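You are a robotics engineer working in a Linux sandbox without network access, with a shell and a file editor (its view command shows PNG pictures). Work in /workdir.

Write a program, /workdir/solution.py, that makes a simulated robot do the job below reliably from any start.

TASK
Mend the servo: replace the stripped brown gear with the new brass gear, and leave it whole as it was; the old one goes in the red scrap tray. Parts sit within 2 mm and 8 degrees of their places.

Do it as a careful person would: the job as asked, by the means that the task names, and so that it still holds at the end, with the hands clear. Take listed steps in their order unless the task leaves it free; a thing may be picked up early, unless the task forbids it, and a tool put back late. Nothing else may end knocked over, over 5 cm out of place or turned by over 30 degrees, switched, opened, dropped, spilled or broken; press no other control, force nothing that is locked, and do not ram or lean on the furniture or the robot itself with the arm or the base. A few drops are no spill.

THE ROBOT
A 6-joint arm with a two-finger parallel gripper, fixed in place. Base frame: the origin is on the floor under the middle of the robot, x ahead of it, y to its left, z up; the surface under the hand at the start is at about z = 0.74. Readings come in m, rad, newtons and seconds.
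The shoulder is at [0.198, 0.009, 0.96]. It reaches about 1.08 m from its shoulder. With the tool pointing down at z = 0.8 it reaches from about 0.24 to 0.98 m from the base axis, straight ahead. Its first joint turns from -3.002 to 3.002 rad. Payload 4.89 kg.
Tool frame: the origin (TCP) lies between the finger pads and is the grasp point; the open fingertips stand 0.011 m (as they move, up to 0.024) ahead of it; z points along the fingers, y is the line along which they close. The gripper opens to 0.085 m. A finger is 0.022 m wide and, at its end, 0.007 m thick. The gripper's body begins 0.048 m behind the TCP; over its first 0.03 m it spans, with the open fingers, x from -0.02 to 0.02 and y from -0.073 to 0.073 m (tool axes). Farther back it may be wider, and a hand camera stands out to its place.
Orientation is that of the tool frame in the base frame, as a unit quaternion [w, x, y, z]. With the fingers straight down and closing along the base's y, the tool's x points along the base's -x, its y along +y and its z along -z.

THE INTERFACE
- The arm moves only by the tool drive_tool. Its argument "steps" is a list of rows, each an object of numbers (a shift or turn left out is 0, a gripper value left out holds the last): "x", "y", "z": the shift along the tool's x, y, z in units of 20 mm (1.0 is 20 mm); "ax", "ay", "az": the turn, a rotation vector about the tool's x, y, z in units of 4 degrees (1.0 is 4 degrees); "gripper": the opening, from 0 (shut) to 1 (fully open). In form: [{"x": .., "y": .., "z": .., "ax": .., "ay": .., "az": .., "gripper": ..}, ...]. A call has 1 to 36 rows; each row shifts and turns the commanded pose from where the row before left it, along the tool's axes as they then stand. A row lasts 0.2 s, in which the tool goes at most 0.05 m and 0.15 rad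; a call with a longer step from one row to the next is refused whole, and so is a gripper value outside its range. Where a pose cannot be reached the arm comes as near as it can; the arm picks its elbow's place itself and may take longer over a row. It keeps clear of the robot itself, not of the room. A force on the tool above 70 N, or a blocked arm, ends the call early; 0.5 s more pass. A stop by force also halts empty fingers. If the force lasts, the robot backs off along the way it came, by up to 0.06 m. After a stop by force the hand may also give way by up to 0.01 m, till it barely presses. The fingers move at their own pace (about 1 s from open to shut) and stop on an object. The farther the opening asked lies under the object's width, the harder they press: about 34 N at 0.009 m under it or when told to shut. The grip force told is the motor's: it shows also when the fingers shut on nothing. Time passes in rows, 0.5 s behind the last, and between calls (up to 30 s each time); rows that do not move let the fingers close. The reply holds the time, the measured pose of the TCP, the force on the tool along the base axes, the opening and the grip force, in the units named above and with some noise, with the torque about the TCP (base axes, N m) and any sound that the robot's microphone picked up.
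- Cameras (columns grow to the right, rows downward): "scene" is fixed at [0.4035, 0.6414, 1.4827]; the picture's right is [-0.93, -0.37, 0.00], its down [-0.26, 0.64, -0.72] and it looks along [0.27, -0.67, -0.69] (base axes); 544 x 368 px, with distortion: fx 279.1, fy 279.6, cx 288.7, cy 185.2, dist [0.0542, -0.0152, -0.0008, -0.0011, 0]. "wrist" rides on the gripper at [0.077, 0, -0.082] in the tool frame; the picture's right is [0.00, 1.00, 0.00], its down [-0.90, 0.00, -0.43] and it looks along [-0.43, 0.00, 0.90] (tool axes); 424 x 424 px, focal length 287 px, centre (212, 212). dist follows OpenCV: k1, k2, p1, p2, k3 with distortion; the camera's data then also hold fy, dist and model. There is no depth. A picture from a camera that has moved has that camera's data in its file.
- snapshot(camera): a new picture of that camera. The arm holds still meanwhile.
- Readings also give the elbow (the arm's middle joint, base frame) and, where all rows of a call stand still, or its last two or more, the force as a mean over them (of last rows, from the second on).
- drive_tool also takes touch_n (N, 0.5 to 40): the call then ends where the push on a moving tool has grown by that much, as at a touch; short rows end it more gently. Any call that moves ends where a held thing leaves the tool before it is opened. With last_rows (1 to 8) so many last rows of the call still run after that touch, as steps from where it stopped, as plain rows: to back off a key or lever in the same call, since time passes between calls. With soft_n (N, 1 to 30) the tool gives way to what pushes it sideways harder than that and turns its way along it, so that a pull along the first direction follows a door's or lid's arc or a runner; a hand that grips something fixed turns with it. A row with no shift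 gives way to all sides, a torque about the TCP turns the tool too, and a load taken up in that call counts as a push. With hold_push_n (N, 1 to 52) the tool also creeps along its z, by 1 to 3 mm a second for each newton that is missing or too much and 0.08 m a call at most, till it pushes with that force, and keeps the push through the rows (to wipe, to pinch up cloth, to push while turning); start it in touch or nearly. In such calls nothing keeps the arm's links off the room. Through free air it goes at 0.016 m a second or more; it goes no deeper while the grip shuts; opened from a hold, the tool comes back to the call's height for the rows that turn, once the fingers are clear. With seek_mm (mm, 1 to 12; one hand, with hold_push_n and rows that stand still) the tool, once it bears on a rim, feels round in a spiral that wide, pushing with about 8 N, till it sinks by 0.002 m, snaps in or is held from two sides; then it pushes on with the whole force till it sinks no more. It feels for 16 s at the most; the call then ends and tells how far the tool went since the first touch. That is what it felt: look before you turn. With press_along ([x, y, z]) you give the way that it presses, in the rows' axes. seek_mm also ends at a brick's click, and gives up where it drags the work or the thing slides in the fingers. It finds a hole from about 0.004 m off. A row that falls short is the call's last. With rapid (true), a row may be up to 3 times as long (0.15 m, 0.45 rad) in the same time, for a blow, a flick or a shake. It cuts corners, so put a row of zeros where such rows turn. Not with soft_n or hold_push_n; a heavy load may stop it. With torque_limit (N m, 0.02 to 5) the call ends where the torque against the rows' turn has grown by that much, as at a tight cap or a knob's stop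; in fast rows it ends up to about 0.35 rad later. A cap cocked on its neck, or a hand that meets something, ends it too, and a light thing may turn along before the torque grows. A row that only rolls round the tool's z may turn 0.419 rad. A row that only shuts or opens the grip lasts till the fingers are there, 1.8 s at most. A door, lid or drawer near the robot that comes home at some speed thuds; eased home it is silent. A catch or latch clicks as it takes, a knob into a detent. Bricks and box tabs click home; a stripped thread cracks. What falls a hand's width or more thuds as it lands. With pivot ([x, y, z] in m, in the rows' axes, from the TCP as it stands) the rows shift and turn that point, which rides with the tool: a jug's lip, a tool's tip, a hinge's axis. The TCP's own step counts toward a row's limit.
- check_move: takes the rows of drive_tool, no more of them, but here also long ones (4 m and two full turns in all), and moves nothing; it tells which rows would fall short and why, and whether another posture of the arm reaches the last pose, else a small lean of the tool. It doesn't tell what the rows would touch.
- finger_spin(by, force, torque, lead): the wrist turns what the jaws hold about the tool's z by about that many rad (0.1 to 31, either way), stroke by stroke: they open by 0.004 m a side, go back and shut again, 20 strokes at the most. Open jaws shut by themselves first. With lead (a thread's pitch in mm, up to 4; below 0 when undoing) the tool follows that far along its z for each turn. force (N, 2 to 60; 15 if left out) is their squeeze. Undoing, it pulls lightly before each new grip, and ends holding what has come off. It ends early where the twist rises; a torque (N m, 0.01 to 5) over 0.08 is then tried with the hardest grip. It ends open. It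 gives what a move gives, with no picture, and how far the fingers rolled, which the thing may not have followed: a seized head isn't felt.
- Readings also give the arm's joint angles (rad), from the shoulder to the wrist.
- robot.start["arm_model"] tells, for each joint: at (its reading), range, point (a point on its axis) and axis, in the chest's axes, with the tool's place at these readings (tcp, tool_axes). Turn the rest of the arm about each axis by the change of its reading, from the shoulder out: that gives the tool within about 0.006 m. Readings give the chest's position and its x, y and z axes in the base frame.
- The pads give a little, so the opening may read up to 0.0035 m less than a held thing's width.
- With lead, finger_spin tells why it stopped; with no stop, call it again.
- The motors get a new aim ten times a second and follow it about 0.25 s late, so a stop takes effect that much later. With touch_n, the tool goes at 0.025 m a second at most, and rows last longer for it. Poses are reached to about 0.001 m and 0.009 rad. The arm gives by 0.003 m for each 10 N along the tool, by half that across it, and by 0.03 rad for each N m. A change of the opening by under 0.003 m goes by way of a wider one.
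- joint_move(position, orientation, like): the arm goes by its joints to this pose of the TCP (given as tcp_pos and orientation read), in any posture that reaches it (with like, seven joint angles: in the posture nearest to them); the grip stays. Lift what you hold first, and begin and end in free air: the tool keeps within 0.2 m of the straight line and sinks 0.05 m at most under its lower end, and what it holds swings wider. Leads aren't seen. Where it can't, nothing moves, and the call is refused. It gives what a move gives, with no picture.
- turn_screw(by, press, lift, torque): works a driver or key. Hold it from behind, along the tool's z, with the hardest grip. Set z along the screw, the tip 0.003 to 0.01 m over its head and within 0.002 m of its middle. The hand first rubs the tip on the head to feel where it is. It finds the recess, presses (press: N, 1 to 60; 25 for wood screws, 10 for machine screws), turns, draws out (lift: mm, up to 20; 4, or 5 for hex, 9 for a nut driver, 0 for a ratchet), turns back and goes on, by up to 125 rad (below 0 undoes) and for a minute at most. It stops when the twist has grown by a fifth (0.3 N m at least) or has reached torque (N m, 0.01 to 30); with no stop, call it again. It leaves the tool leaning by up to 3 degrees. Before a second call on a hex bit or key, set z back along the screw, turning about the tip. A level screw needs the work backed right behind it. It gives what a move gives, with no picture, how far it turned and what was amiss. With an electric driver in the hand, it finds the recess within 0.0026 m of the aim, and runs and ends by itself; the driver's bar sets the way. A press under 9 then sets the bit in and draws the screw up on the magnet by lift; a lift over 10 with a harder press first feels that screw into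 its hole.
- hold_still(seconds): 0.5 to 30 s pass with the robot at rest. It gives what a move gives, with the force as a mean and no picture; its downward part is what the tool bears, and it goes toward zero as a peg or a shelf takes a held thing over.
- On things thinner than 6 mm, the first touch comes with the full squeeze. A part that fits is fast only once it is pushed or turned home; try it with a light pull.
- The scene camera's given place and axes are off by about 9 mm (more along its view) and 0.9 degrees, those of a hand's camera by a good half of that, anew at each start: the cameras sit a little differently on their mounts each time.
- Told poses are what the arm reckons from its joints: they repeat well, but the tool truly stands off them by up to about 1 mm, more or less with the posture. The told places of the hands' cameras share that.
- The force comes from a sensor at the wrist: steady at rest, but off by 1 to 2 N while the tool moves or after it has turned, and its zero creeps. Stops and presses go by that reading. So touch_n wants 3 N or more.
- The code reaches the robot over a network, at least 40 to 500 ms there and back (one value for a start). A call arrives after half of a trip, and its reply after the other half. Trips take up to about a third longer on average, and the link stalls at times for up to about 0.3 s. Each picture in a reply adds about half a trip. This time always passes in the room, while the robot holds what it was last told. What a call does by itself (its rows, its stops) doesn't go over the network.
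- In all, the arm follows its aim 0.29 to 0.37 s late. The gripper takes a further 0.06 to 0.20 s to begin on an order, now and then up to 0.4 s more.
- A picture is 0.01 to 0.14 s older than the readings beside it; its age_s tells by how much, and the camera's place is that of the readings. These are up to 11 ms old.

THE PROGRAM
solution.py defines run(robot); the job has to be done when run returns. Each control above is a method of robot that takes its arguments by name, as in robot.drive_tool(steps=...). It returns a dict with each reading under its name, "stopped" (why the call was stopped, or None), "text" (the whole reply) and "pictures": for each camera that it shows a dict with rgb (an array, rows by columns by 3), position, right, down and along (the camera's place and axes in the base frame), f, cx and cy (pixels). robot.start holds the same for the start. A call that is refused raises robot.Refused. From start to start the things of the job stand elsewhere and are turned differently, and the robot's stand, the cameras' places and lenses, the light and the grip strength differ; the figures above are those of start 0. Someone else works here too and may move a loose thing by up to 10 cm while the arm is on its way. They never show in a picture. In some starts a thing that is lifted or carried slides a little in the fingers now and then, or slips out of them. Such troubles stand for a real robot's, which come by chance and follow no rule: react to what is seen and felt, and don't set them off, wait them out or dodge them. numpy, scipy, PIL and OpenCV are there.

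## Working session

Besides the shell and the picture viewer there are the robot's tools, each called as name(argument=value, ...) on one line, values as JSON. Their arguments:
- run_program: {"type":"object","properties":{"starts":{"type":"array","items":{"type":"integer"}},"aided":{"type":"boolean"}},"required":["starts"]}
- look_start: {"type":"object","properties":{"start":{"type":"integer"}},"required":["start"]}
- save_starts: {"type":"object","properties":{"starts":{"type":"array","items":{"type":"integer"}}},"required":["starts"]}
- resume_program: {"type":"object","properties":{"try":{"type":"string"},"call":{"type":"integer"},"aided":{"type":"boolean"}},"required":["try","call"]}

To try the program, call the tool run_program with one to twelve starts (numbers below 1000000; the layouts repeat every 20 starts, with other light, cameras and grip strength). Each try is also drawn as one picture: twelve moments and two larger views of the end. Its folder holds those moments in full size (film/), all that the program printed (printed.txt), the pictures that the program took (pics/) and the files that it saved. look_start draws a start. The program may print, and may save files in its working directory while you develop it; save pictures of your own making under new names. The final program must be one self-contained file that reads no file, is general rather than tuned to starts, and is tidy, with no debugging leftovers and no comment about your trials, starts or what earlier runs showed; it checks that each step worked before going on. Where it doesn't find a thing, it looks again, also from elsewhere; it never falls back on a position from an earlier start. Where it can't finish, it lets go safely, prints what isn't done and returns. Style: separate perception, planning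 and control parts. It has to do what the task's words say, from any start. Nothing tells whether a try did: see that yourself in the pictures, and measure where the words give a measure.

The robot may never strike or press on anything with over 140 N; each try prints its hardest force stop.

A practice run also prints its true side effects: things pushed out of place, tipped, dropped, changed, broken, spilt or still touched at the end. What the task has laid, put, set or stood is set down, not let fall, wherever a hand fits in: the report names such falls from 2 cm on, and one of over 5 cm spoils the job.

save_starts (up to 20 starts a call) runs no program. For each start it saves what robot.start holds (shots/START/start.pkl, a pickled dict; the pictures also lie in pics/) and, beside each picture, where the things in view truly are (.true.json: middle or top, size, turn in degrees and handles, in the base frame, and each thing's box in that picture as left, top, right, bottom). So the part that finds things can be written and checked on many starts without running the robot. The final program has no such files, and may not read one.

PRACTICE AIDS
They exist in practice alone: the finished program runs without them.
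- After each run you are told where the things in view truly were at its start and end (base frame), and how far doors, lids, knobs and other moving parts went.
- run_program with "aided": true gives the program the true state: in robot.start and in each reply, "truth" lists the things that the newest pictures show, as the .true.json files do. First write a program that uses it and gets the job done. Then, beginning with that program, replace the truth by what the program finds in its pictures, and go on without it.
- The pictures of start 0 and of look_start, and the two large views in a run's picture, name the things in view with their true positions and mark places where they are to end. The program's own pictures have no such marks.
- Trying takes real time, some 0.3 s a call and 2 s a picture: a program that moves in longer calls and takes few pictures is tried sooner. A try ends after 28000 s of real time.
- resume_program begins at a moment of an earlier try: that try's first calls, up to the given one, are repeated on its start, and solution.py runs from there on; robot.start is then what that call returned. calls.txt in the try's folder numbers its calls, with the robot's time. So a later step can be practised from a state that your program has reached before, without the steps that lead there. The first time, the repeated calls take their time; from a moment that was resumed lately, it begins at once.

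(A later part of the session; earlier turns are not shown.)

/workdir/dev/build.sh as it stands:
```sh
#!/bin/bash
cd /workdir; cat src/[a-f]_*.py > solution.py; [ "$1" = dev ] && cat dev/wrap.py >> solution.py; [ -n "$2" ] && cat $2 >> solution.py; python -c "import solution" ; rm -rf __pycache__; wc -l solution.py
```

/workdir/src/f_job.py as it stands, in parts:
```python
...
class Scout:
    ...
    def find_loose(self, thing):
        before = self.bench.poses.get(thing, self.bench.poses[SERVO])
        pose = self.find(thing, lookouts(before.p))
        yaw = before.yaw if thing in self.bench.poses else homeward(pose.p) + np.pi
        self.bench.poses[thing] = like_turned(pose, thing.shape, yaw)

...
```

run_program(starts=[0,1,2,3,4,5,6,7,8,9,10,11], aided=true)

```text
start 0: the program ran to its end; ended at 778 s after 433 calls; force stops 0; side effects: servo worn was dropped, not set down; picture: runs/042_start0/film.png
truly, at the start (base frame, m): servo in its vice middle [0.589, -0.279, 0.779], turned -44.0 degrees; new brass gear middle [0.622, -0.472, 0.75], turned 102.0 degrees; black gear cover middle [0.589, -0.279, 0.808], turned -44.0 degrees; red servo wheel middle [0.578, -0.268, 0.829], turned -44.0 degrees; scrap tray top [0.631, -0.096, 0.744], turned -72.0 degrees
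truly, at the end (base frame, m): servo in its vice middle [0.589, -0.279, 0.779], turned -44.0 degrees; white first gear middle [0.59, -0.28, 0.798], turned -44.0 degrees; silver second gear middle [0.578, -0.268, 0.803], turned -45.0 degrees; new brass gear middle [0.622, -0.472, 0.75], turned 102.0 degrees; grey output gear middle [0.528, -0.31, 0.752], turned -41.0 degrees; ball bearing middle [0.528, -0.31, 0.748], turned -54.0 degrees; black gear cover middle [0.518, -0.336, 0.754], turned -32.0 degrees; red servo wheel middle [0.513, -0.2, 0.745], turned -50.0 degrees; stripped brown gear middle [0.546, -0.313, 0.747], turned 20.0 degrees; scrap tray top [0.631, -0.096, 0.744], turned -72.0 degrees; servo leaflet middle [0.865, -0.295, 0.873], turned -88.0 degrees; red scrap tray middle [0.631, -0.096, 0.755], turned -72.0 degrees; white servo tray middle [0.621, -0.512, 0.749], turned -92.0 degrees
wheel k1 [-18 -0 93] foot 80 tilt 27 => seat pics 19+20 pick True  foot 0 tilt 0
cover k3 [-13 -71 14] foot 0 tilt 0 => [-13 -71 0] pics 43+10
output gear k0 [-22 -41 30] foot 14 tilt 42 => seat pics 56+18 pick False
brown gear k2 [-7 -54 7] foot -8 tilt 134 => seat pics 79+73 pick False
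TRUTH ['wheel[-93.5 4.0 -84.0]@-6/0', 'cover[-11.5 -90.3 -54.0]@12/0', 'output[-6.3 -64.7 -67.0]@3/0', 'brass[156.9 -115.9 -58.0]@146/0', 'bearing[-6.3 -64.7 -67.0]@-10/0', 'brown']; 154 pics cpu 34;

start 1: the program ran to its end; ended at 397 s after 225 calls; force stops 0; side effects: servo worn was dropped, not set down; picture: runs/042_start1/film.png
truly, at the start (base frame, m): servo in its vice middle [0.647, -0.359, 0.779], turned -122.0 degrees; new brass gear middle [0.587, -0.605, 0.75], turned -132.0 degrees; black gear cover middle [0.647, -0.359, 0.808], turned -122.0 degrees; red servo wheel middle [0.656, -0.346, 0.829], turned -122.0 degrees; scrap tray top [0.607, -0.182, 0.744], turned -76.0 degrees; white servo tray middle [0.607, -0.617, 0.749], turned -97.0 degrees
truly, at the end (base frame, m): servo in its vice middle [0.647, -0.359, 0.779], turned -122.0 degrees; white first gear middle [0.647, -0.36, 0.798], turned -122.0 degrees; silver second gear middle [0.656, -0.346, 0.803], turned -122.0 degrees; new brass gear middle [0.587, -0.605, 0.75], turned -132.0 degrees; grey output gear middle [0.521, -0.363, 0.748], turned -106.0 degrees; black gear cover middle [0.477, -0.432, 0.754], turned -45.0 degrees; red servo wheel middle [0.52, -0.298, 0.745], turned -111.0 degrees; stripped brown gear middle [0.541, -0.315, 0.746], turned -127.0 degrees; scrap tray top [0.607, -0.182, 0.744], turned -76.0 degrees; servo leaflet middle [0.853, -0.336, 0.873], turned -92.0 degrees; red scrap tray middle [0.607, -0.182, 0.755], turned -76.0 degrees; white servo tray middle [0.607, -0.617, 0.749], turned -97.0 degrees
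wheel k0 [-16 1 90] foot 85 tilt 0 => seat pics 19+3 pick True  foot 0 tilt 0
cover k2 [152 -105 14] foot 0 tilt 0 => [21 12 -0] pics 26+4
output gear k2 [70 -105 8] foot -7 tilt 112 => seat pics 33+16 pick False
brown gear k2 [19 -113 6] foot 0 tilt 0 => seat pics 54+3 pick False
TRUTH ['wheel[31.6 -140.0 -84.0]@11/0', 'cover[152.0 -105.5 -54.0]@77/0', 'output[86.2 -104.7 -74.0]@16/112', 'brass[239.5 79.5 -58.0]@-10/0', 'bearing[86.0 -102.5 -73.0]@16/114', 'brown']; 59 pics cpu 12;

start 2: the program ran to its end; ended at 421 s after 239 calls; force stops 0; side effects: servo worn was dropped, not set down; picture: runs/042_start2/film.png
truly, at the start (base frame, m): servo in its vice middle [0.679, -0.308, 0.779], turned -61.0 degrees; new brass gear middle [0.583, -0.209, 0.746], turned -81.0 degrees; black gear cover middle [0.679, -0.308, 0.808], turned -61.0 degrees; red servo wheel middle [0.671, -0.294, 0.829], turned -61.0 degrees; scrap tray top [0.609, -0.042, 0.744], turned -77.0 degrees; teal junior t-shirt middle [0.616, 0.299, 0.778], its own corners (two of the hem, then the upper outer ends) [[0.609, 0.276, 0.773], [0.642, 0.297, 0.746], [0.557, 0.323, 0.745], [0.712, 0.36, 0.745]], the middle of its top edge [0.631, 0.369, 0.746], 17% lying open; white laundry tub middle [0.61, 0.31, 0.775], turned 0.0 degrees; red scrap tray middle [0.609, -0.042, 0.755], turned -77.0 degrees
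truly, at the end (base frame, m): servo in its vice middle [0.679, -0.308, 0.779], turned -61.0 degrees; white first gear middle [0.679, -0.309, 0.798], turned -61.0 degrees; silver second gear middle [0.671, -0.295, 0.803], turned -61.0 degrees; new brass gear middle [0.583, -0.209, 0.746], turned -81.0 degrees; grey output gear middle [0.721, -0.264, 0.752], turned -61.0 degrees; ball bearing middle [0.757, -0.208, 0.742], turned 67.0 degrees; black gear cover middle [0.571, -0.35, 0.754], turned -61.0 degrees; red servo wheel middle [0.634, -0.23, 0.745], turned -15.0 degrees; stripped brown gear middle [0.671, -0.221, 0.746], turned -60.0 degrees; scrap tray top [0.609, -0.042, 0.744], turned -77.0 degrees; servo leaflet middle [0.865, -0.26, 0.873], turned -90.0 degrees; red scrap tray middle [0.609, -0.042, 0.755], turned -77.0 degrees
wheel k3 [-90 -2 5] foot 0 tilt 0 => [-89 -0 -1] pics 19+8
cover k0 [0 -1 69] foot 55 tilt 0 => seat pics 30+3 pick True  foot 0 tilt 0
output gear k0 [-18 58 12] foot 0 tilt 0 => seat pics 37+16 pick False
brown gear k3 [-80 35 6] foot 0 tilt 0 => [-79 35 -0] pics 58+13
TRUTH ['wheel[-74.0 -1.5 -84.0]@46/0', 'cover[-15.6 -114.8 -54.0]@0/0', 'output[-2.1 58.1 -67.0]@0/0', 'brass[-134.0 -36.0 -62.0]@-20/0', 'bearing[-33.6 116.7 -73.0]@128/0', 'brown']; 71 pics cpu 14;

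start 3: the program ran to its end; ended at 467 s after 257 calls; force stops 0; side effects: servo worn was dropped, not set down; picture: runs/042_start3/film.png
truly, at the start (base frame, m): servo in its vice middle [0.271, 0.493, 0.779], turned -44.0 degrees; new brass gear middle [0.316, 0.612, 0.746], turned -106.0 degrees; black gear cover middle [0.271, 0.493, 0.808], turned -44.0 degrees; red servo wheel middle [0.259, 0.505, 0.829], turned -44.0 degrees; white servo tray middle [0.54, 0.554, 0.749], turned 3.0 degrees; red scrap tray middle [0.122, 0.592, 0.755], turned 0.0 degrees
truly, at the end (base frame, m): servo in its vice middle [0.271, 0.493, 0.779], turned -44.0 degrees; white first gear middle [0.271, 0.493, 0.798], turned -44.0 degrees; silver second gear middle [0.259, 0.505, 0.803], turned -44.0 degrees; new brass gear middle [0.316, 0.612, 0.746], turned -106.0 degrees; grey output gear middle [0.131, 0.394, 0.748], turned -152.0 degrees; ball bearing middle [0.212, 0.469, 0.749], turned 145.0 degrees; black gear cover middle [0.274, 0.36, 0.754], turned -44.0 degrees; red servo wheel middle [0.183, 0.41, 0.745], turned -45.0 degrees; stripped brown gear middle [0.186, 0.475, 0.746], turned -43.0 degrees; scrap tray top [0.122, 0.592, 0.744], turned 0.0 degrees; red scrap tray middle [0.122, 0.592, 0.755], turned 0.0 degrees; servo leaflet middle [0.312, 0.804, 0.873], turned 4.0 degrees
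wheel k0 [-16 1 90] foot 85 tilt 0 => seat pics 19+3 pick True  foot 0 tilt 0
cover k0 [0 0 71] foot 54 tilt 6 => seat pics 26+3 pick True  foot 0 tilt 0
output gear k1 [-32 -168 8] foot -10 tilt 113 => seat pics 33+15 pick False
brown gear k3 [-49 -72 6] foot 0 tilt 0 => [-47 -72 -0] pics 53+19
TRUTH ['wheel[10.4 -120.8 -84.0]@-1/0', 'cover[94.5 -93.6 -54.0]@-0/0', 'output[-15.9 -168.5 -77.0]@-108/113', 'brass[-51.2 116.9 -62.0]@-62/0', 'bearing[-9.8 -58.2 -76.0]@-171/90', 'brown']; 72 pics cpu 12;

start 4: the program ran to its end; ended at 434 s after 223 calls; force stops 0; side effects: servo worn was dropped, not set down; picture: runs/042_start4/film.png
truly, at the start (base frame, m): servo in its vice middle [0.407, 0.586, 0.779], turned -19.0 degrees; new brass gear middle [0.637, 0.499, 0.75], turned 0.0 degrees; black gear cover middle [0.407, 0.586, 0.808], turned -19.0 degrees; red servo wheel middle [0.392, 0.591, 0.829], turned -19.0 degrees; scrap tray top [0.205, 0.572, 0.744], turned 13.0 degrees; red scrap tray middle [0.205, 0.572, 0.755], turned 13.0 degrees; teal junior t-shirt middle [-0.199, 0.566, 0.778], its own corners (two of the hem, then the upper outer ends) [[-0.176, 0.559, 0.773], [-0.197, 0.592, 0.746], [-0.223, 0.507, 0.745], [-0.259, 0.662, 0.745]], the middle of its top edge [-0.268, 0.581, 0.746], 17% lying open; white laundry tub middle [-0.21, 0.56, 0.775], turned 90.0 degrees
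truly, at the end (base frame, m): servo in its vice middle [0.407, 0.586, 0.779], turned -19.0 degrees; white first gear middle [0.408, 0.585, 0.798], turned -19.0 degrees; silver second gear middle [0.392, 0.591, 0.803], turned -19.0 degrees; new brass gear middle [0.637, 0.499, 0.75], turned 0.0 degrees; grey output gear middle [0.441, 0.5, 0.752], turned -20.0 degrees; ball bearing middle [0.441, 0.5, 0.748], turned -20.0 degrees; black gear cover middle [0.371, 0.508, 0.754], turned -30.0 degrees; red servo wheel middle [0.386, 0.679, 0.745], turned -64.0 degrees; stripped brown gear middle [0.406, 0.517, 0.747], turned -29.0 degrees; scrap tray top [0.205, 0.572, 0.744], turned 13.0 degrees; servo leaflet middle [0.427, 0.8, 0.873], turned 2.0 degrees; red scrap tray middle [0.205, 0.572, 0.755], turned 13.0 degrees; white servo tray middle [0.615, 0.565, 0.749], turned 0.0 degrees
wheel k1 [-50 81 5] foot 0 tilt 0 => [-50 82 -1] pics 19+8
cover k3 [-9 -79 14] foot 0 tilt 0 => [-8 -78 -1] pics 30+9
output gear k3 [60 -70 12] foot 0 tilt 0 => [60 -69 -1] pics 42+10
brown gear k2 [22 -66 7] foot -5 tilt 130 => [23 -65 2] pics 55+22
TRUTH ['wheel[-34.1 81.1 -84.0]@-45/0', 'cover[-8.6 -85.5 -54.0]@-11/0', 'output[76.1 -70.2 -67.0]@-1/0', 'brass[244.9 -7.4 -58.0]@19/0', 'bearing[76.1 -70.2 -67.0]@-1/0', 'brown']; 77 pics cpu 16;

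start 5: the program ran to its end; ended at 492 s after 270 calls; force stops 0; side effects: none; picture: runs/042_start5/film.png
truly, at the start (base frame, m): servo in its vice middle [0.578, -0.268, 0.779], turned -78.0 degrees; new brass gear middle [0.673, -0.438, 0.746], turned 174.0 degrees; black gear cover middle [0.578, -0.268, 0.808], turned -78.0 degrees; red servo wheel middle [0.575, -0.252, 0.829], turned -78.0 degrees; scrap tray top [0.712, -0.238, 0.744], turned 175.0 degrees
truly, at the end (base frame, m): servo in its vice middle [0.578, -0.268, 0.779], turned -78.0 degrees; white first gear middle [0.579, -0.269, 0.798], turned -78.0 degrees; silver second gear middle [0.575, -0.252, 0.803], turned -80.0 degrees; new brass gear middle [0.673, -0.438, 0.746], turned 174.0 degrees; grey output gear middle [0.427, -0.225, 0.748], turned 4.0 degrees; ball bearing middle [0.513, -0.263, 0.742], turned -93.0 degrees; black gear cover middle [0.405, -0.385, 0.754], turned 43.0 degrees; red servo wheel middle [0.568, -0.161, 0.745], turned -79.0 degrees; stripped brown gear middle [0.445, -0.235, 0.747], turned 140.0 degrees; scrap tray top [0.712, -0.238, 0.744], turned 175.0 degrees; red scrap tray middle [0.712, -0.238, 0.755], turned 175.0 degrees
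wheel k0 [-17 3 93] foot 79 tilt 29 => seat pics 19+11 pick True  foot 0 tilt 0
cover k2 [78 -194 14] foot 0 tilt 0 => [79 -194 -0] pics 34+9
output gear k2 [-62 -128 8] foot -11 tilt 112 => seat pics 46+22 pick False
brown gear k1 [-60 -123 7] foot -9 tilt 131 => [-69 -135 1] pics 73+12
TRUTH ['wheel[-90.7 12.5 -84.0]@-1/0', 'cover[78.5 -193.5 -54.0]@121/0', 'output[-57.5 -138.8 -78.0]@82/113', 'brass[185.1 57.6 -62.0]@-108/0', 'bearing[-2.4 -62.5 -73.0]@-15/180', 'brown']; 85 pics cpu 23;

start 6: the program ran to its end; ended at 356 s after 207 calls; force stops 0; side effects: servo worn was dropped, not set down; picture: runs/042_start6/film.png
truly, at the start (base frame, m): servo in its vice middle [0.323, 0.546, 0.779], turned 7.0 degrees; black gear cover middle [0.323, 0.546, 0.808], turned 7.0 degrees; red servo wheel middle [0.307, 0.544, 0.829], turned 7.0 degrees; scrap tray top [0.162, 0.589, 0.744], turned 20.0 degrees; red scrap tray middle [0.162, 0.589, 0.755], turned 20.0 degrees; teal junior t-shirt middle [-0.199, 0.566, 0.778], its own corners (two of the hem, then the upper outer ends) [[-0.176, 0.559, 0.773], [-0.197, 0.592, 0.746], [-0.223, 0.507, 0.745], [-0.26, 0.662, 0.745]], the middle of its top edge [-0.269, 0.581, 0.746], 17% lying open; white laundry tub middle [-0.21, 0.56, 0.775], turned 90.0 degrees; servo leaflet middle [0.332, 0.803, 0.873], turned 0.0 degrees
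truly, at the end (base frame, m): servo in its vice middle [0.323, 0.546, 0.779], turned 7.0 degrees; white first gear middle [0.324, 0.546, 0.798], turned 7.0 degrees; silver second gear middle [0.307, 0.544, 0.803], turned 7.0 degrees; new brass gear middle [0.629, 0.498, 0.75], turned 100.0 degrees; grey output gear middle [0.325, 0.468, 0.752], turned 8.0 degrees; ball bearing middle [0.325, 0.468, 0.748], turned 8.0 degrees; black gear cover middle [0.423, 0.321, 0.754], turned 73.0 degrees; red servo wheel middle [0.251, 0.455, 0.745], turned 7.0 degrees; stripped brown gear middle [0.379, 0.466, 0.746], turned 7.0 degrees; scrap tray top [0.162, 0.589, 0.744], turned 20.0 degrees; red scrap tray middle [0.162, 0.589, 0.755], turned 20.0 degrees; white servo tray middle [0.605, 0.563, 0.749], turned -2.0 degrees; servo leaflet middle [0.332, 0.803, 0.873], turned 0.0 degrees
wheel k0 [-16 -0 90] foot 85 tilt 0 => seat pics 19+3 pick True  foot 0 tilt 0
cover k2 [72 -236 14] foot 0 tilt 0 => [71 -236 -0] pics 26+9
output gear k3 [-8 -78 12] foot 0 tilt 0 => [-8 -77 -0] pics 38+13
brown gear k3 [46 -86 6] foot 0 tilt 0 => [45 -86 1] pics 54+12
TRUTH ['wheel[-66.6 -81.5 -84.0]@-0/0', 'cover[71.8 -235.5 -54.0]@66/0', 'output[8.5 -77.7 -67.0]@1/0', 'brass[297.0 -84.9 -58.0]@93/0', 'bearing[8.5 -77.7 -67.0]@1/0', 'brown']; 66 pics cpu 12;

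start 7: the program ran to its end; ended at 521 s after 256 calls; force stops 0; side effects: servo worn was dropped, not set down; picture: runs/042_start7/film.png
truly, at the start (base frame, m): servo in its vice middle [0.338, 0.6, 0.779], turned -25.0 degrees; new brass gear middle [0.543, 0.601, 0.75], turned -113.0 degrees; black gear cover middle [0.338, 0.6, 0.808], turned -25.0 degrees; red servo wheel middle [0.323, 0.607, 0.829], turned -25.0 degrees; scrap tray top [0.186, 0.618, 0.744], turned 0.0 degrees; red scrap tray middle [0.186, 0.618, 0.755], turned 0.0 degrees
truly, at the end (base frame, m): servo in its vice middle [0.338, 0.6, 0.779], turned -25.0 degrees; white first gear middle [0.338, 0.6, 0.798], turned -25.0 degrees; silver second gear middle [0.323, 0.607, 0.803], turned -25.0 degrees; new brass gear middle [0.543, 0.601, 0.75], turned -113.0 degrees; grey output gear middle [0.266, 0.558, 0.752], turned -27.0 degrees; ball bearing middle [0.267, 0.558, 0.748], turned -27.0 degrees; black gear cover middle [0.384, 0.471, 0.754], turned -16.0 degrees; red servo wheel middle [0.289, 0.489, 0.745], turned -24.0 degrees; stripped brown gear middle [0.252, 0.512, 0.746], turned 147.0 degrees; scrap tray top [0.186, 0.618, 0.744], turned 0.0 degrees; red scrap tray middle [0.186, 0.618, 0.755], turned 0.0 degrees; servo leaflet middle [0.424, 0.802, 0.873], turned 1.0 degrees
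wheel k0 [-17 0 90] foot 85 tilt 0 => seat pics 19+3 pick True  foot 0 tilt 0
cover k2 [96 -97 14] foot 0 tilt 180 => [21 -6 0] pics 26+4
output gear k3 [-48 -68 12] foot 0 tilt 0 => seat pics 33+23 pick False
brown gear k1 [-41 -116 6] foot 0 tilt 0 => [-40 -116 -0] pics 61+18
TRUTH ['wheel[18.5 -121.3 -84.0]@1/0', 'cover[96.2 -97.5 -54.0]@9/180', 'output[-31.5 -68.5 -67.0]@-2/0', 'brass[184.5 87.5 -58.0]@-88/0', 'bearing[-30.6 -68.1 -67.0]@-2/0', 'brown']; 79 pics cpu 14;

start 8: the program ran to its end; ended at 411 s after 216 calls; force stops 0; side effects: servo worn was dropped, not set down; picture: runs/042_start8/film.png
truly, at the start (base frame, m): servo in its vice middle [0.248, 0.634, 0.779], turned -8.0 degrees; new brass gear middle [0.327, 0.509, 0.746], turned -57.0 degrees; black gear cover middle [0.248, 0.634, 0.808], turned -8.0 degrees; red servo wheel middle [0.232, 0.636, 0.829], turned -8.0 degrees; scrap tray top [0.295, 0.379, 0.744], turned 90.0 degrees; teal junior t-shirt middle [-0.249, 0.566, 0.778], its own corners (two of the hem, then the upper outer ends) [[-0.226, 0.559, 0.773], [-0.247, 0.592, 0.746], [-0.273, 0.507, 0.745], [-0.31, 0.662, 0.745]], the middle of its top edge [-0.319, 0.581, 0.746], 17% lying open; white laundry tub middle [-0.26, 0.56, 0.775], turned 90.0 degrees
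truly, at the end (base frame, m): servo in its vice middle [0.248, 0.634, 0.779], turned -8.0 degrees; white first gear middle [0.249, 0.634, 0.798], turned -8.0 degrees; silver second gear middle [0.232, 0.636, 0.803], turned -6.0 degrees; new brass gear middle [0.327, 0.509, 0.746], turned -57.0 degrees; grey output gear middle [0.247, 0.519, 0.752], turned -7.0 degrees; ball bearing middle [0.247, 0.518, 0.748], turned -6.0 degrees; black gear cover middle [0.177, 0.47, 0.754], turned -53.0 degrees; red servo wheel middle [0.136, 0.623, 0.745], turned -8.0 degrees; stripped brown gear middle [0.246, 0.537, 0.751], turned -17.0 degrees; scrap tray top [0.295, 0.379, 0.744], turned 90.0 degrees; red scrap tray middle [0.295, 0.379, 0.755], turned 90.0 degrees; servo leaflet middle [0.248, 0.821, 0.873], turned 1.0 degrees
wheel k0 [-16 -0 90] foot 85 tilt 0 => seat pics 22+3 pick True  foot 0 tilt 0
cover k3 [-47 -172 14] foot 0 tilt 180 => [-47 -173 0] pics 29+9
output gear k0 [-16 -0 80] foot 67 tilt 0 => seat pics 41+3 pick True  foot 0 tilt 0
brown gear k1 [12 -96 11] foot -3 tilt 36 => [12 -99 3] pics 48+12
TRUTH ['wheel[-93.4 -26.5 -84.0]@0/0', 'cover[-47.5 -172.3 -54.0]@-45/180', 'output[31.0 -114.0 -67.0]@1/0', 'brass[94.7 -112.8 -62.0]@-49/0', 'bearing[31.2 -115.0 -67.0]@2/0', 'brown']; 60 pics cpu 17;

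start 9: the program ran to its end; ended at 458 s after 268 calls; force stops 0; side effects: servo worn was dropped, not set down; picture: runs/042_start9/film.png
truly, at the start (base frame, m): servo in its vice middle [0.677, -0.277, 0.779], turned -85.0 degrees; new brass gear middle [0.631, -0.472, 0.75], turned -48.0 degrees; black gear cover middle [0.677, -0.277, 0.808], turned -85.0 degrees; red servo wheel middle [0.676, -0.261, 0.829], turned -85.0 degrees; scrap tray top [0.7, -0.097, 0.744], turned -80.0 degrees; teal junior t-shirt middle [0.666, 0.3, 0.778], its own corners (two of the hem, then the upper outer ends) [[0.659, 0.276, 0.773], [0.691, 0.298, 0.746], [0.607, 0.323, 0.745], [0.761, 0.36, 0.745]], the middle of its top edge [0.681, 0.369, 0.746], 17% lying open; red scrap tray middle [0.7, -0.097, 0.755], turned -80.0 degrees; white laundry tub middle [0.66, 0.31, 0.775], turned 0.0 degrees
truly, at the end (base frame, m): servo in its vice middle [0.677, -0.277, 0.779], turned -85.0 degrees; white first gear middle [0.677, -0.278, 0.798], turned -85.0 degrees; silver second gear middle [0.676, -0.261, 0.803], turned -85.0 degrees; new brass gear middle [0.631, -0.472, 0.75], turned -48.0 degrees; grey output gear middle [0.56, -0.309, 0.752], turned -78.0 degrees; ball bearing middle [0.56, -0.309, 0.748], turned -149.0 degrees; black gear cover middle [0.574, -0.157, 0.754], turned -83.0 degrees; red servo wheel middle [0.557, -0.274, 0.745], turned -85.0 degrees; stripped brown gear middle [0.586, -0.305, 0.746], turned -91.0 degrees; scrap tray top [0.7, -0.097, 0.744], turned -80.0 degrees; white servo tray middle [0.652, -0.517, 0.749], turned -95.0 degrees; red scrap tray middle [0.7, -0.097, 0.755], turned -80.0 degrees; servo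 leaflet middle [0.907, -0.2, 0.873], turned -90.0 degrees
wheel k0 [-16 0 90] foot 85 tilt 0 => seat pics 19+3 pick True  foot 0 tilt 0
cover k0 [1 -0 71] foot 54 tilt 5 => seat pics 26+3 pick True !Slipped()
output gear k2 [22 -119 12] foot 0 tilt 0 => seat pics 33+21 pick False
brown gear k2 [20 -93 6] foot 0 tilt 0 => [20 -93 1] pics 59+18
TRUTH ['wheel[2.6 -119.3 -84.0]@0/0', 'cover[-128.5 -92.1 -54.0]@2/0', 'output[37.7 -119.3 -67.0]@7/0', 'brass[189.3 -62.8 -58.0]@37/0', 'bearing[37.7 -119.3 -67.0]@-64/0', 'brown']; 77 pics cpu 13;

start 10: the program ran to its end; ended at 484 s after 245 calls; force stops 0; side effects: servo worn was dropped, not set down; picture: runs/042_start10/film.png
truly, at the start (base frame, m): servo in its vice middle [0.372, 0.566, 0.779], turned -41.0 degrees; new brass gear middle [0.533, 0.416, 0.746], turned -163.0 degrees; black gear cover middle [0.372, 0.566, 0.808], turned -41.0 degrees; red servo wheel middle [0.36, 0.576, 0.829], turned -41.0 degrees; scrap tray top [0.152, 0.566, 0.744], turned 16.0 degrees; red scrap tray middle [0.152, 0.566, 0.755], turned 16.0 degrees; servo leaflet middle [0.315, 0.819, 0.873], turned 1.0 degrees; white servo tray middle [0.638, 0.57, 0.749], turned 0.0 degrees
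truly, at the end (base frame, m): servo in its vice middle [0.372, 0.566, 0.779], turned -41.0 degrees; white first gear middle [0.373, 0.565, 0.798], turned -41.0 degrees; silver second gear middle [0.36, 0.576, 0.803], turned -41.0 degrees; new brass gear middle [0.533, 0.416, 0.746], turned -163.0 degrees; grey output gear middle [0.32, 0.473, 0.748], turned 101.0 degrees; ball bearing middle [0.346, 0.519, 0.742], turned 152.0 degrees; black gear cover middle [0.282, 0.528, 0.754], turned -81.0 degrees; red servo wheel middle [0.295, 0.417, 0.745], turned -36.0 degrees; stripped brown gear middle [0.349, 0.494, 0.746], turned -99.0 degrees; scrap tray top [0.152, 0.566, 0.744], turned 16.0 degrees; servo leaflet middle [0.315, 0.819, 0.873], turned 1.0 degrees; red scrap tray middle [0.152, 0.566, 0.755], turned 16.0 degrees; white servo tray middle [0.638, 0.57, 0.749], turned 0.0 degrees
wheel k3 [40 -163 5] foot 0 tilt 0 => [41 -162 -0] pics 19+8
cover k1 [-41 -86 14] foot 0 tilt 0 => [-40 -86 -0] pics 30+9
output gear k1 [22 -104 8] foot -10 tilt 113 => seat pics 42+20 pick False
brown gear k2 [30 -69 6] foot 0 tilt 0 => seat pics 67+3 pick False
TRUTH ['wheel[55.6 -163.0 -84.0]@5/0', 'cover[-43.0 -87.7 -54.0]@-40/0', 'output[37.8 -104.3 -77.0]@142/113', 'brass[219.0 -7.6 -62.0]@-122/0', 'bearing[27.2 -52.5 -73.0]@-167/180', 'brown']; 72 pics cpu 17;

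start 11: the program ran to its end; ended at 562 s after 301 calls; force stops 0; side effects: servo horn on the floor; picture: runs/042_start11/film.png
truly, at the start (base frame, m): servo in its vice middle [0.534, -0.283, 0.779], turned -48.0 degrees; new brass gear middle [0.665, -0.228, 0.746], turned 177.0 degrees; black gear cover middle [0.534, -0.283, 0.808], turned -48.0 degrees; red servo wheel middle [0.523, -0.271, 0.829], turned -48.0 degrees; scrap tray top [0.603, -0.067, 0.744], turned -84.0 degrees; red scrap tray middle [0.603, -0.067, 0.755], turned -84.0 degrees; white servo tray middle [0.615, -0.515, 0.749], turned -90.0 degrees
truly, at the end (base frame, m): servo in its vice middle [0.534, -0.283, 0.779], turned -48.0 degrees; new brass gear middle [0.665, -0.228, 0.746], turned 177.0 degrees; black gear cover middle [0.519, -0.277, 0.816], turned -72.0 degrees; scrap tray top [0.603, -0.067, 0.744], turned -84.0 degrees; red scrap tray middle [0.603, -0.067, 0.755], turned -84.0 degrees; servo leaflet middle [0.85, -0.268, 0.873], turned -93.0 degrees
wheel k1 [-21 4 93] foot 75 tilt 43 => seat pics 19+21 pick False
cover k1 [-15 -6 76] foot 50 tilt 31 => seat pics 45+41 pick False
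TRUTH ['wheel[-288.1 -439.4 -824.0]@-24/180', 'cover[-14.5 -7.1 -5.0]@-24/30', 'brass[45.9 134.2 -62.0]@-135/0', 'brown']; 113 pics cpu 49; measure(wheel); measure(wheel); measure(wheel); pick(wheel); pick(wheel); measure(cover); measure(cover); measure(cover); lower(); pick(cover); lower(); pick(cover); check_servo(); check_servo(); check_servo(); check_servo(); check_servo(); check_servo(); part.name); break
           ~~~~~~^^^^^^
  File "solution.py", line 1260, in w
    try: r=fn(*a,**k)
           ~~^^^^^^^^
  File "solution.py", line 1128, in pick
    pose, turn = self.scout.locate_seat(part), 0
                 ~~~~~~~~~~~~~~~~~~~~~~^^^^^^
  File "solution.py", line 1260, in w
    try: r=fn(*a,**k)
           ~~^^^^^^^^
  File "solution.py", line 990, in locate_seat
    raise Unfinished("the servo could not be measured")
```

```bash
cd /workdir && dev/build.sh; show(){ awk "/> find_fallen\($2/,/= find_fallen\($2/" runs/042_start$1/log.txt | grep -v ' n[0-9]*t* \[' | sed 's/^ *//; s/ |.*//' | cut -c1-190 | head -$3; }; echo ==7; show 7 output 45; echo ==9; show 9 output 45
```

```text
1234 solution.py
==7
> find_fallen(output gear, [289.26 577.95 830.60]@-25.2/0.0)
> sees_seated(output gear, 0.0030, 0.0140, 0.2618)
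> measure(output gear, 0)
pic 33
= recognise(view33, OUTPUT_GEAR, [323.59 607.48 807.20]@-25.2/0.0, 0.0050, 0.4189) -> ([321.00 606.92 807.20]@-25.2/0.0, 0.4930)
= measure(output gear, 0) -> None
> measure(output gear, 1)
pic 34
= recognise(view34, OUTPUT_GEAR, [323.59 607.48 807.20]@-25.2/0.0, 0.0050, 0.4189) -> ([322.96 610.80 807.20]@-25.2/0.0, 0.4844)
= measure(output gear, 1) -> None
= sees_seated(output gear, 0.0030, 0.0140, 0.2618) -> False
> locate(output gear)
> measure(output gear, 0)
pic 35
= recognise(view35, OUTPUT_GEAR, [289.26 577.95 740.20]@-25.2/0.0, 0.0250, 0.4189) -> ([290.01 579.85 740.20]@-25.2/0.0, 0.1971)
= measure(output gear, 0) -> None
> find_loose(output gear)
> find(output gear, ([0.289 0.578 0.740], [0.468 0.488 0.740], [0.110 0.667 0.740], [0.222 0.444 0.740], [0.423 0.623 0.740], [0.245 0.712 0.740]))
pic 36
= recognise(view36, OUTPUT_GEAR, [414.53 453.94 740.20]@0.0/0.0, 0.0098, 3.1416, 0.0040) -> ([416.05 457.38 740.37]@0.0/0.0, 0.4981)
= recognise(view36, OUTPUT_GEAR, [353.16 731.74 740.20]@0.0/0.0, 0.0098, 3.1416, 0.0040) -> ([349.23 727.36 738.84]@0.0/0.0, 0.6803)
= recognise(view36, OUTPUT_GEAR, [568.74 725.64 740.20]@0.0/0.0, 0.0098, 3.1416, 0.0040) -> ([579.63 729.37 739.83]@0.0/0.0, 0.6156)
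= recognise(view36, OUTPUT_GEAR, [295.15 739.76 740.20]@0.0/0.0, 0.0098, 3.1416, 0.0040) -> ([303.54 742.96 740.79]@0.0/0.0, 0.6400)
= sightings(view36, output gear, 0.7402, 0.0040) -> ([349.23 727.36 738.84]@0.0/0.0)
pic 37
pic 38
= recognise(view37, OUTPUT_GEAR, [349.23 727.36 738.84]@0.0/0.0, 0.0098, 3.1416, 0.0040) -> ([343.88 733.30 739.75]@0.0/0.0, 0.5373)
= recognise(view38, OUTPUT_GEAR, [343.88 733.30 739.75]@0.0/0.0, 0.0080, 0.4189) -> ([343.59 742.36 739.75]@0.0/0.0, 0.5681)
= refine (view37, view38) OUTPUT_GEAR [344.47 739.98 728.30]@0.0/0.0 -> ([343.91 740.46 726.48]@0.0/0.0, 0.5218)
pic 39
= recognise(view39, OUTPUT_GEAR, [339.92 732.04 740.20]@0.0/0.0, 0.0098, 3.1416, 0.0040) -> ([333.48 733.93 740.61]@0.0/0.0, 0.6566)
= recognise(view39, OUTPUT_GEAR, [488.34 729.49 740.20]@0.0/0.0, 0.0098, 3.1416, 0.0040) -> ([487.98 732.39 740.48]@0.0/0.0, 0.5642)
= recognise(view39, OUTPUT_GEAR, [496.28 788.21 740.20]@0.0/0.0, 0.0098, 3.1416, 0.0040) -> ([498.83 797.52 740.50]@0.0/0.0, 0.5575)
= recognise(view39, OUTPUT_GEAR, [359.01 490.46 740.20]@0.0/0.0, 0.0098, 3.1416, 0.0040) -> ([363.97 486.54 740.85]@0.0/0.0, 0.5480)
= sightings(view39, output gear, 0.7402, 0.0040) -> ([333.48 733.93 740.61]@0.0/0.0)
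pic 40
pic 41
= recognise(view40, OUTPUT_GEAR, [333.48 733.93 740.61]@0.0/0.0, 0.0098, 3.1416, 0.0040) -> ([335.16 732.78 740.25]@0.0/0.0, 0.6190)
= recognise(view41, OUTPUT_GEAR, [335.16 732.78 740.25]@0.0/0.0, 0.0080, 0.4189) -> ([338.46 733.61 740.25]@0.0/0.0, 0.5614)
= refine (view40, view41) OUTPUT_GEAR [336.26 732.35 745.70]@0.0/0.0 -> ([339.35 732.67 745.11]@0.0/0.0, 0.5950)
pic 42
= recognise(view42, OUTPUT_GEAR, [309.28 732.53 740.20]@0.0/0.0, 0.0098, 3.1416, 0.0040) -> ([318.15 736.11 740.04]@0.0/0.0, 0.5786)
= recognise(view42, OUTPUT_GEAR, [362.76 727.28 740.20]@0.0/0.0, 0.0098, 3.1416, 0.0040) -> ([373.31 736.92 740.98]@0.0/0.0, 0.6611)
= recognise(view42, OUTPUT_GEAR, [-155.65 638.21 740.20]@0.0/0.0, 0.0098, 3.1416, 0.0040) -> ([-163.68 638.89 740.96]@0.0/0.0, 0.5172)
= recognise(view42, OUTPUT_GEAR, [-155.78 582.27 740.20]@0.0/0.0, 0.0098, 3.1416, 0.0040) -> ([-164.12 587.94 741.08]@0.0/0.0, 0.4569)
==9
> find_fallen(output gear, [649.10 -285.31 830.20]@-85.2/0.0)
> sees_seated(output gear, 0.0030, 0.0140, 0.2618)
> measure(output gear, 0)
pic 33
= recognise(view33, OUTPUT_GEAR, [675.48 -260.44 806.80]@-85.2/0.0, 0.0050, 0.4189) -> ([673.46 -258.46 806.80]@-85.2/0.0, 0.5383)
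= measure(output gear, 0) -> None
> measure(output gear, 1)
pic 34
= recognise(view34, OUTPUT_GEAR, [675.48 -260.44 806.80]@-85.2/0.0, 0.0050, 0.4189) -> ([672.50 -265.11 806.80]@-85.2/0.0, 0.4775)
= measure(output gear, 1) -> None
= sees_seated(output gear, 0.0030, 0.0140, 0.2618) -> False
> locate(output gear)
> measure(output gear, 0)
pic 35
= recognise(view35, OUTPUT_GEAR, [649.10 -285.31 739.80]@-85.2/0.0, 0.0250, 0.4189) -> ([649.10 -285.31 739.80]@-85.2/0.0, 0.0000)
= measure(output gear, 0) -> None
> find_loose(output gear)
> find(output gear, ([0.649 -0.285 0.740], [0.569 -0.468 0.740], [0.730 -0.102 0.740], [0.512 -0.225 0.740], [0.700 -0.417 0.740], [0.781 -0.234 0.740]))
pic 36
= recognise(view36, OUTPUT_GEAR, [836.11 -343.24 739.80]@0.0/0.0, 0.0098, 3.1416, 0.0040) -> ([832.70 -344.31 739.11]@0.0/0.0, 0.5524)
= recognise(view36, OUTPUT_GEAR, [837.12 -112.52 739.80]@0.0/0.0, 0.0098, 3.1416, 0.0040) -> ([851.51 -112.92 740.99]@0.0/0.0, 0.5159)
= recognise(view36, OUTPUT_GEAR, [834.30 -260.59 739.80]@0.0/0.0, 0.0098, 3.1416, 0.0040) -> ([833.95 -259.16 739.79]@0.0/0.0, 0.5549)
= recognise(view36, OUTPUT_GEAR, [883.38 -261.27 739.80]@0.0/0.0, 0.0098, 3.1416, 0.0040) -> ([895.28 -262.47 740.01]@0.0/0.0, 0.5738)
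= sightings(view36, output gear, 0.7398, 0.0040) -> ()
pic 37
= recognise(view37, OUTPUT_GEAR, [833.88 -336.83 739.80]@0.0/0.0, 0.0098, 3.1416, 0.0040) -> ([835.79 -337.31 740.62]@0.0/0.0, 0.5181)
= recognise(view37, OUTPUT_GEAR, [897.69 -328.33 739.80]@0.0/0.0, 0.0098, 3.1416, 0.0040) -> ([884.00 -331.44 739.91]@0.0/0.0, 0.5639)
= recognise(view37, OUTPUT_GEAR, [799.53 -563.07 739.80]@0.0/0.0, 0.0098, 3.1416, 0.0040) -> ([813.85 -564.66 739.58]@0.0/0.0, 0.7285)
= recognise(view37, OUTPUT_GEAR, [828.69 -266.86 739.80]@0.0/0.0, 0.0098, 3.1416, 0.0040) -> ([826.07 -272.54 738.43]@0.0/0.0, 0.6737)
= sightings(view37, output gear, 0.7398, 0.0040) -> ([813.85 -564.66 739.58]@0.0/0.0, [826.07 -272.54 738.43]@0.0/0.0)
pic 38
pic 39
= recognise(view38, OUTPUT_GEAR, [826.07 -272.54 738.43]@0.0/0.0, 0.0098, 3.1416, 0.0040) -> ([825.30 -275.16 738.01]@0.0/0.0, 0.5608)
= recognise(view39, OUTPUT_GEAR, [825.30 -275.16 738.01]@0.0/0.0, 0.0080, 0.4189) -> ([823.63 -277.74 738.01]@0.0/0.0, 0.5152)
= refine (view38, view39) OUTPUT_GEAR [823.19 -275.91 744.17]@0.0/0.0 -> ([823.06 -276.06 744.92]@0.0/0.0, 0.5120)
pic 40
= recognise(view40, OUTPUT_GEAR, [835.84 -124.70 739.80]@0.0/0.0, 0.0098, 3.1416, 0.0040) -> ([845.49 -128.62 740.41]@0.0/0.0, 0.5484)
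= recognise(view40, OUTPUT_GEAR, [830.99 -268.34 739.80]@0.0/0.0, 0.0098, 3.1416, 0.0040) -> ([833.42 -267.01 739.61]@0.0/0.0, 0.4995)
= recognise(view40, OUTPUT_GEAR, [873.29 -379.29 739.80]@0.0/0.0, 0.0098, 3.1416, 0.0040) -> ([875.38 -379.12 741.38]@0.0/0.0, 0.5901)
= recognise(view40, OUTPUT_GEAR, [869.31 -284.82 739.80]@0.0/0.0, 0.0098, 3.1416, 0.0040) -> ([874.20 -284.57 741.59]@0.0/0.0, 0.5246)
= sightings(view40, output gear, 0.7398, 0.0040) -> ()
pic 41
= recognise(view41, OUTPUT_GEAR, [834.84 -346.79 739.80]@0.0/0.0, 0.0098, 3.1416, 0.0040) -> ([838.90 -347.31 740.32]@0.0/0.0, 0.6882)
= recognise(view41, OUTPUT_GEAR, [843.76 -115.85 739.80]@0.0/0.0, 0.0098, 3.1416, 0.0040) -> ([844.02 -106.88 740.50]@0.0/0.0, 0.6704)
= recognise(view41, OUTPUT_GEAR, [860.35 -55.70 739.80]@0.0/0.0, 0.0098, 3.1416, 0.0040) -> ([863.36 -64.03 739.40]@0.0/0.0, 0.5727)
```

```bash
cd /workdir && show(){ awk "/> find_fallen\($2/,/= find_fallen\($2/" runs/042_start$1/log.txt | grep -v ' n[0-9]*t* \[' | sed 's/^ *//; s/ |.*//' | cut -c1-190 | head -$3; }; echo ==1; show 1 cover 22 | tail -12; echo; show 1 brown 12; echo ==10; show 10 brown 9; for s in 0 2 3 4 5 6 7 8 9; do show $s brown 14 | grep -m2 "= recognise\|= refine" | sed 's/.*->//' | tr '\n' ' '; echo; done
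```

```text
==1
= measure(cover, 1) -> None
= sees_seated(cover, 0.0030, 0.0160, 0.2618) -> False
> locate(cover)
> measure(cover, 0)
pic 28
= recognise(view28, COVER, [610.63 -368.68 739.80]@-122.2/0.0, 0.0250, 0.4189) -> ([646.25 -383.08 739.80]@-121.8/0.0, 0.9791)
pic 29
= recognise(view29, COVER, [646.25 -383.08 739.80]@-121.8/0.0, 0.0080, 0.4189) -> ([646.25 -383.08 739.80]@-121.8/0.0, 0.0000)
= refine (view28, view29) COVER [646.25 -383.08 739.80]@-121.8/0.0 -> ([646.25 -383.08 739.80]@-121.8/0.0, 0.9797)
= measure(cover, 0) -> [646.25 -383.08 739.80]@-121.8/0.0
= locate(cover) -> [646.25 -383.08 739.80]@-121.8/0.0
= find_fallen(cover, [610.63 -368.68 821.10]@-122.2/0.0) -> None

> find_fallen(brown gear, [591.83 -357.66 826.70]@-122.3/0.0)
> sees_seated(brown gear, 0.0030, 0.0190, 0.2618)
> measure(brown gear, 0)
pic 54
= recognise(view54, GEAR, [646.69 -359.80 801.80]@-122.3/0.0, 0.0050, 0.4189) -> ([646.64 -357.25 801.80]@-122.3/0.0, 0.6775)
pic 55
= recognise(view55, GEAR, [646.64 -357.25 801.80]@-122.3/0.0, 0.0080, 0.4189) -> ([648.66 -356.61 801.80]@-122.3/0.0, 0.6766)
= refine (view54, view55) GEAR [647.50 -358.63 797.68]@-122.3/0.0 -> ([647.45 -358.50 797.48]@-122.3/0.0, 0.6176)
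= measure(brown gear, 0) -> [647.45 -358.50 797.48]@-122.3/0.0
> locate_seat(brown gear)
pic 56
> check_servo(view56)
==10
> find_fallen(brown gear, [379.30 529.87 826.90]@-41.3/0.0)
> sees_seated(brown gear, 0.0030, 0.0190, 0.2618)
> measure(brown gear, 0)
pic 67
= recognise(view67, GEAR, [372.07 565.17 802.00]@-41.3/0.0, 0.0050, 0.4189) -> ([369.32 565.13 802.00]@-41.3/0.0, 0.6896)
pic 68
= recognise(view68, GEAR, [369.32 565.13 802.00]@-41.3/0.0, 0.0080, 0.4189) -> ([369.37 567.44 802.00]@-41.3/0.0, 0.6928)
= refine (view67, view68) GEAR [371.32 565.99 797.22]@-41.3/0.0 -> ([371.05 565.96 797.64]@-41.3/0.0, 0.6271)
= measure(brown gear, 0) -> [371.05 565.96 797.64]@-41.3/0.0
 ([587.16 -279.70 802.00]@-44.3/0.0, 0.6841)  ([585.41 -276.28 802.00]@-44.3/0.0, 0.7013) 
 ([676.00 -307.64 801.60]@-60.9/0.0, 0.7155)  ([676.97 -304.64 801.60]@-60.9/0.0, 0.6350) 
 ([267.32 492.64 801.40]@-44.1/0.0, 0.7170)  ([268.23 495.34 801.40]@-44.1/0.0, 0.6934) 
 ([405.12 584.84 802.00]@-19.4/0.0, 0.6824)  ([403.32 587.33 802.00]@-19.4/0.0, 0.6635) 
 ([576.23 -266.70 801.80]@-78.2/0.0, 0.7040)  ([577.46 -264.07 801.80]@-78.2/0.0, 0.6885) 
 ([322.67 544.31 801.70]@7.1/0.0, 0.6240)  ([319.59 545.31 801.70]@7.1/0.0, 0.6899) 
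 ([335.97 600.06 802.20]@-25.2/0.0, 0.6701)  ([335.42 602.25 802.20]@-25.2/0.0, 0.6370) 
 ([247.24 632.18 802.30]@-8.1/0.0, 0.7656)  ([245.40 634.15 802.30]@-8.1/0.0, 0.7384) 
 ([675.55 -275.38 801.80]@-85.2/0.0, 0.6682)  ([676.97 -272.86 801.80]@-85.2/0.0, 0.7601) 
```

```bash
cd /workdir && cat dev/finds.py dev/scores.py dev/held.py | cut -c1-220; grep -B1 -h "= refine" runs/0{20,24,26,27,28,29,37}_*/log.txt | grep -c ", 0.0000)$"; grep -h "= refine" runs/0{20,24,26,27,28,29,37}_*/log.txt | wc -l;  grep -A1 ", 0.0000)$" runs/0{20,24,26,27,28,29,37}_*/log.txt | grep refine | cut -c1-200 | head; grep -c "> find_loose(output" runs/0{20,24,26,27,28,29,37}_*/log.txt | grep -v ":0"
```

```text
import re,glob,sys
for f in sorted(glob.glob(f'/workdir/runs/{sys.argv[1]}*/log.txt')):
    out=[]; n=None
    for l in open(f):
        t=l.strip()
        if m:=re.match(r'> find\((.*?),',t): name=m[1].split()[0]; n=0; sc=[]
        elif n is not None:
            if t.startswith('pic'): n+=1
            if t.startswith('= refine'): sc.append(t[-6:-3])
            if t[2:].startswith('find('): out.append(f'{name}:{n}({" ".join(sc)})'); n=None
    print(f.split('/')[-2],*out)
exec(open('/workdir/dev/lib.py').read())
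# score of every free-standing thing in every recorded picture that frames it
from collections import defaultdict as dd
S=dd(list); low=[]
N={RED_WHEEL:'wheel',BLACK_COVER:'cover',GREY_GEAR:'output',BROWN_GEAR:'brown',BRASS_GEAR:'brass',TRAY:'red scrap'}
want=[t for t in N if any(a in N[t] for a in sys.argv[2].split(','))]
for r in sorted(glob.glob(f'runs/{sys.argv[1]}*')):
    r=r[5:]
    for n,p in enumerate(pics(r)):
        if not p['mount'][0].any(): continue
        T={}
        for t in N:
            try: T[t]=truth(p,N[t])
            except IndexError: pass
        v=None
        for t in want:
            if t not in T or T[t].p[2]>0.746: continue
            v=v or mk(p); v.hiders=v.hiders[:1]+[(OPEN_SERVO,truth(p,'vice'))]+[(o.shape,T[o]) for o in T if o is not t]
            if not v.frames(v.project(T[t].p),15) or Edges(v,t.shape,T[t]).coverage<.7: continue
            if p['tag']!='overlook' and level_distance(v.tool.p,T[t].p)>.03: continue
            po,s=recognise(v,t.shape,T[t],3*MM)
            S[t.name,p['tag']].append([s,*((po.p-T[t].p)@v.tool.R)[:2]/MM]); low.append((s,r,n,crop(v,po.outer(t.shape.middle),30,4,[(t.shape,po)])))
for k,v in sorted(S.items()): v=np.array(v); print(k,len(v),np.percentile(v[:,0],[0,2,10,50]),v[:,1:].mean(0),v[:,1:].std(0))
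low.sort(key=lambda x:x[0]); print([(round(s,2),r[4:],n) for s,r,n,_ in low[:10]]); mont([l[3] for l in low[:10]],5)
exec(open('/workdir/dev/lib.py').read())
from collections import defaultdict
def cases(pats):
    for pat in pats:
      for d in sorted(glob.glob(f'/workdir/runs/{pat}*/log.txt')):
        run=d.split('/')[-2]; P=None
        for l in open(d):
            m=re.search(r'= held_pose\(view(\d+), (\w+), \[(.*?)\]@(\S+?)/',l)
            if m:
                P=P or pics(run)
                yield run,P[int(m[1])],m[2],Pose.downward(np.array(m[3].split(),float)*MM,float(m[4])*DEG)
if __name__=='__main__':
    D=defaultdict(list)
    for run,p,name,grip in cases(sys.argv[1:]):
        v=mk(p); sh=globals()[name]; e=v.tool@grip
        pose,s=recognise(v,sh,e,5*MM,24*DEG,1*MM)
        D[name].append((s,(v.tool.inner(pose.p)-grip.p)/MM,run,v,pose))
    ims=[]
    for k,v in D.items():
        v.sort(key=lambda x:x[0]); o=np.array([x[1] for x in v])
        print(k,len(v),[(round(x[0],2),x[2]) for x in v[:5]]); print(np.sort(o,0)[[0,1,2,len(o)//2,-3,-2,-1]].T)
    for x in D['GEAR'][:3]+D['GEAR'][-1:]:
        for marks in ([],[(GEAR,x[4])]): ims.append((255*(crop(x[3],x[4].p+5*MM*UP,48,4,marks)/255)**.6).astype('uint8'))
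    mont(ims,4)
0
896
```

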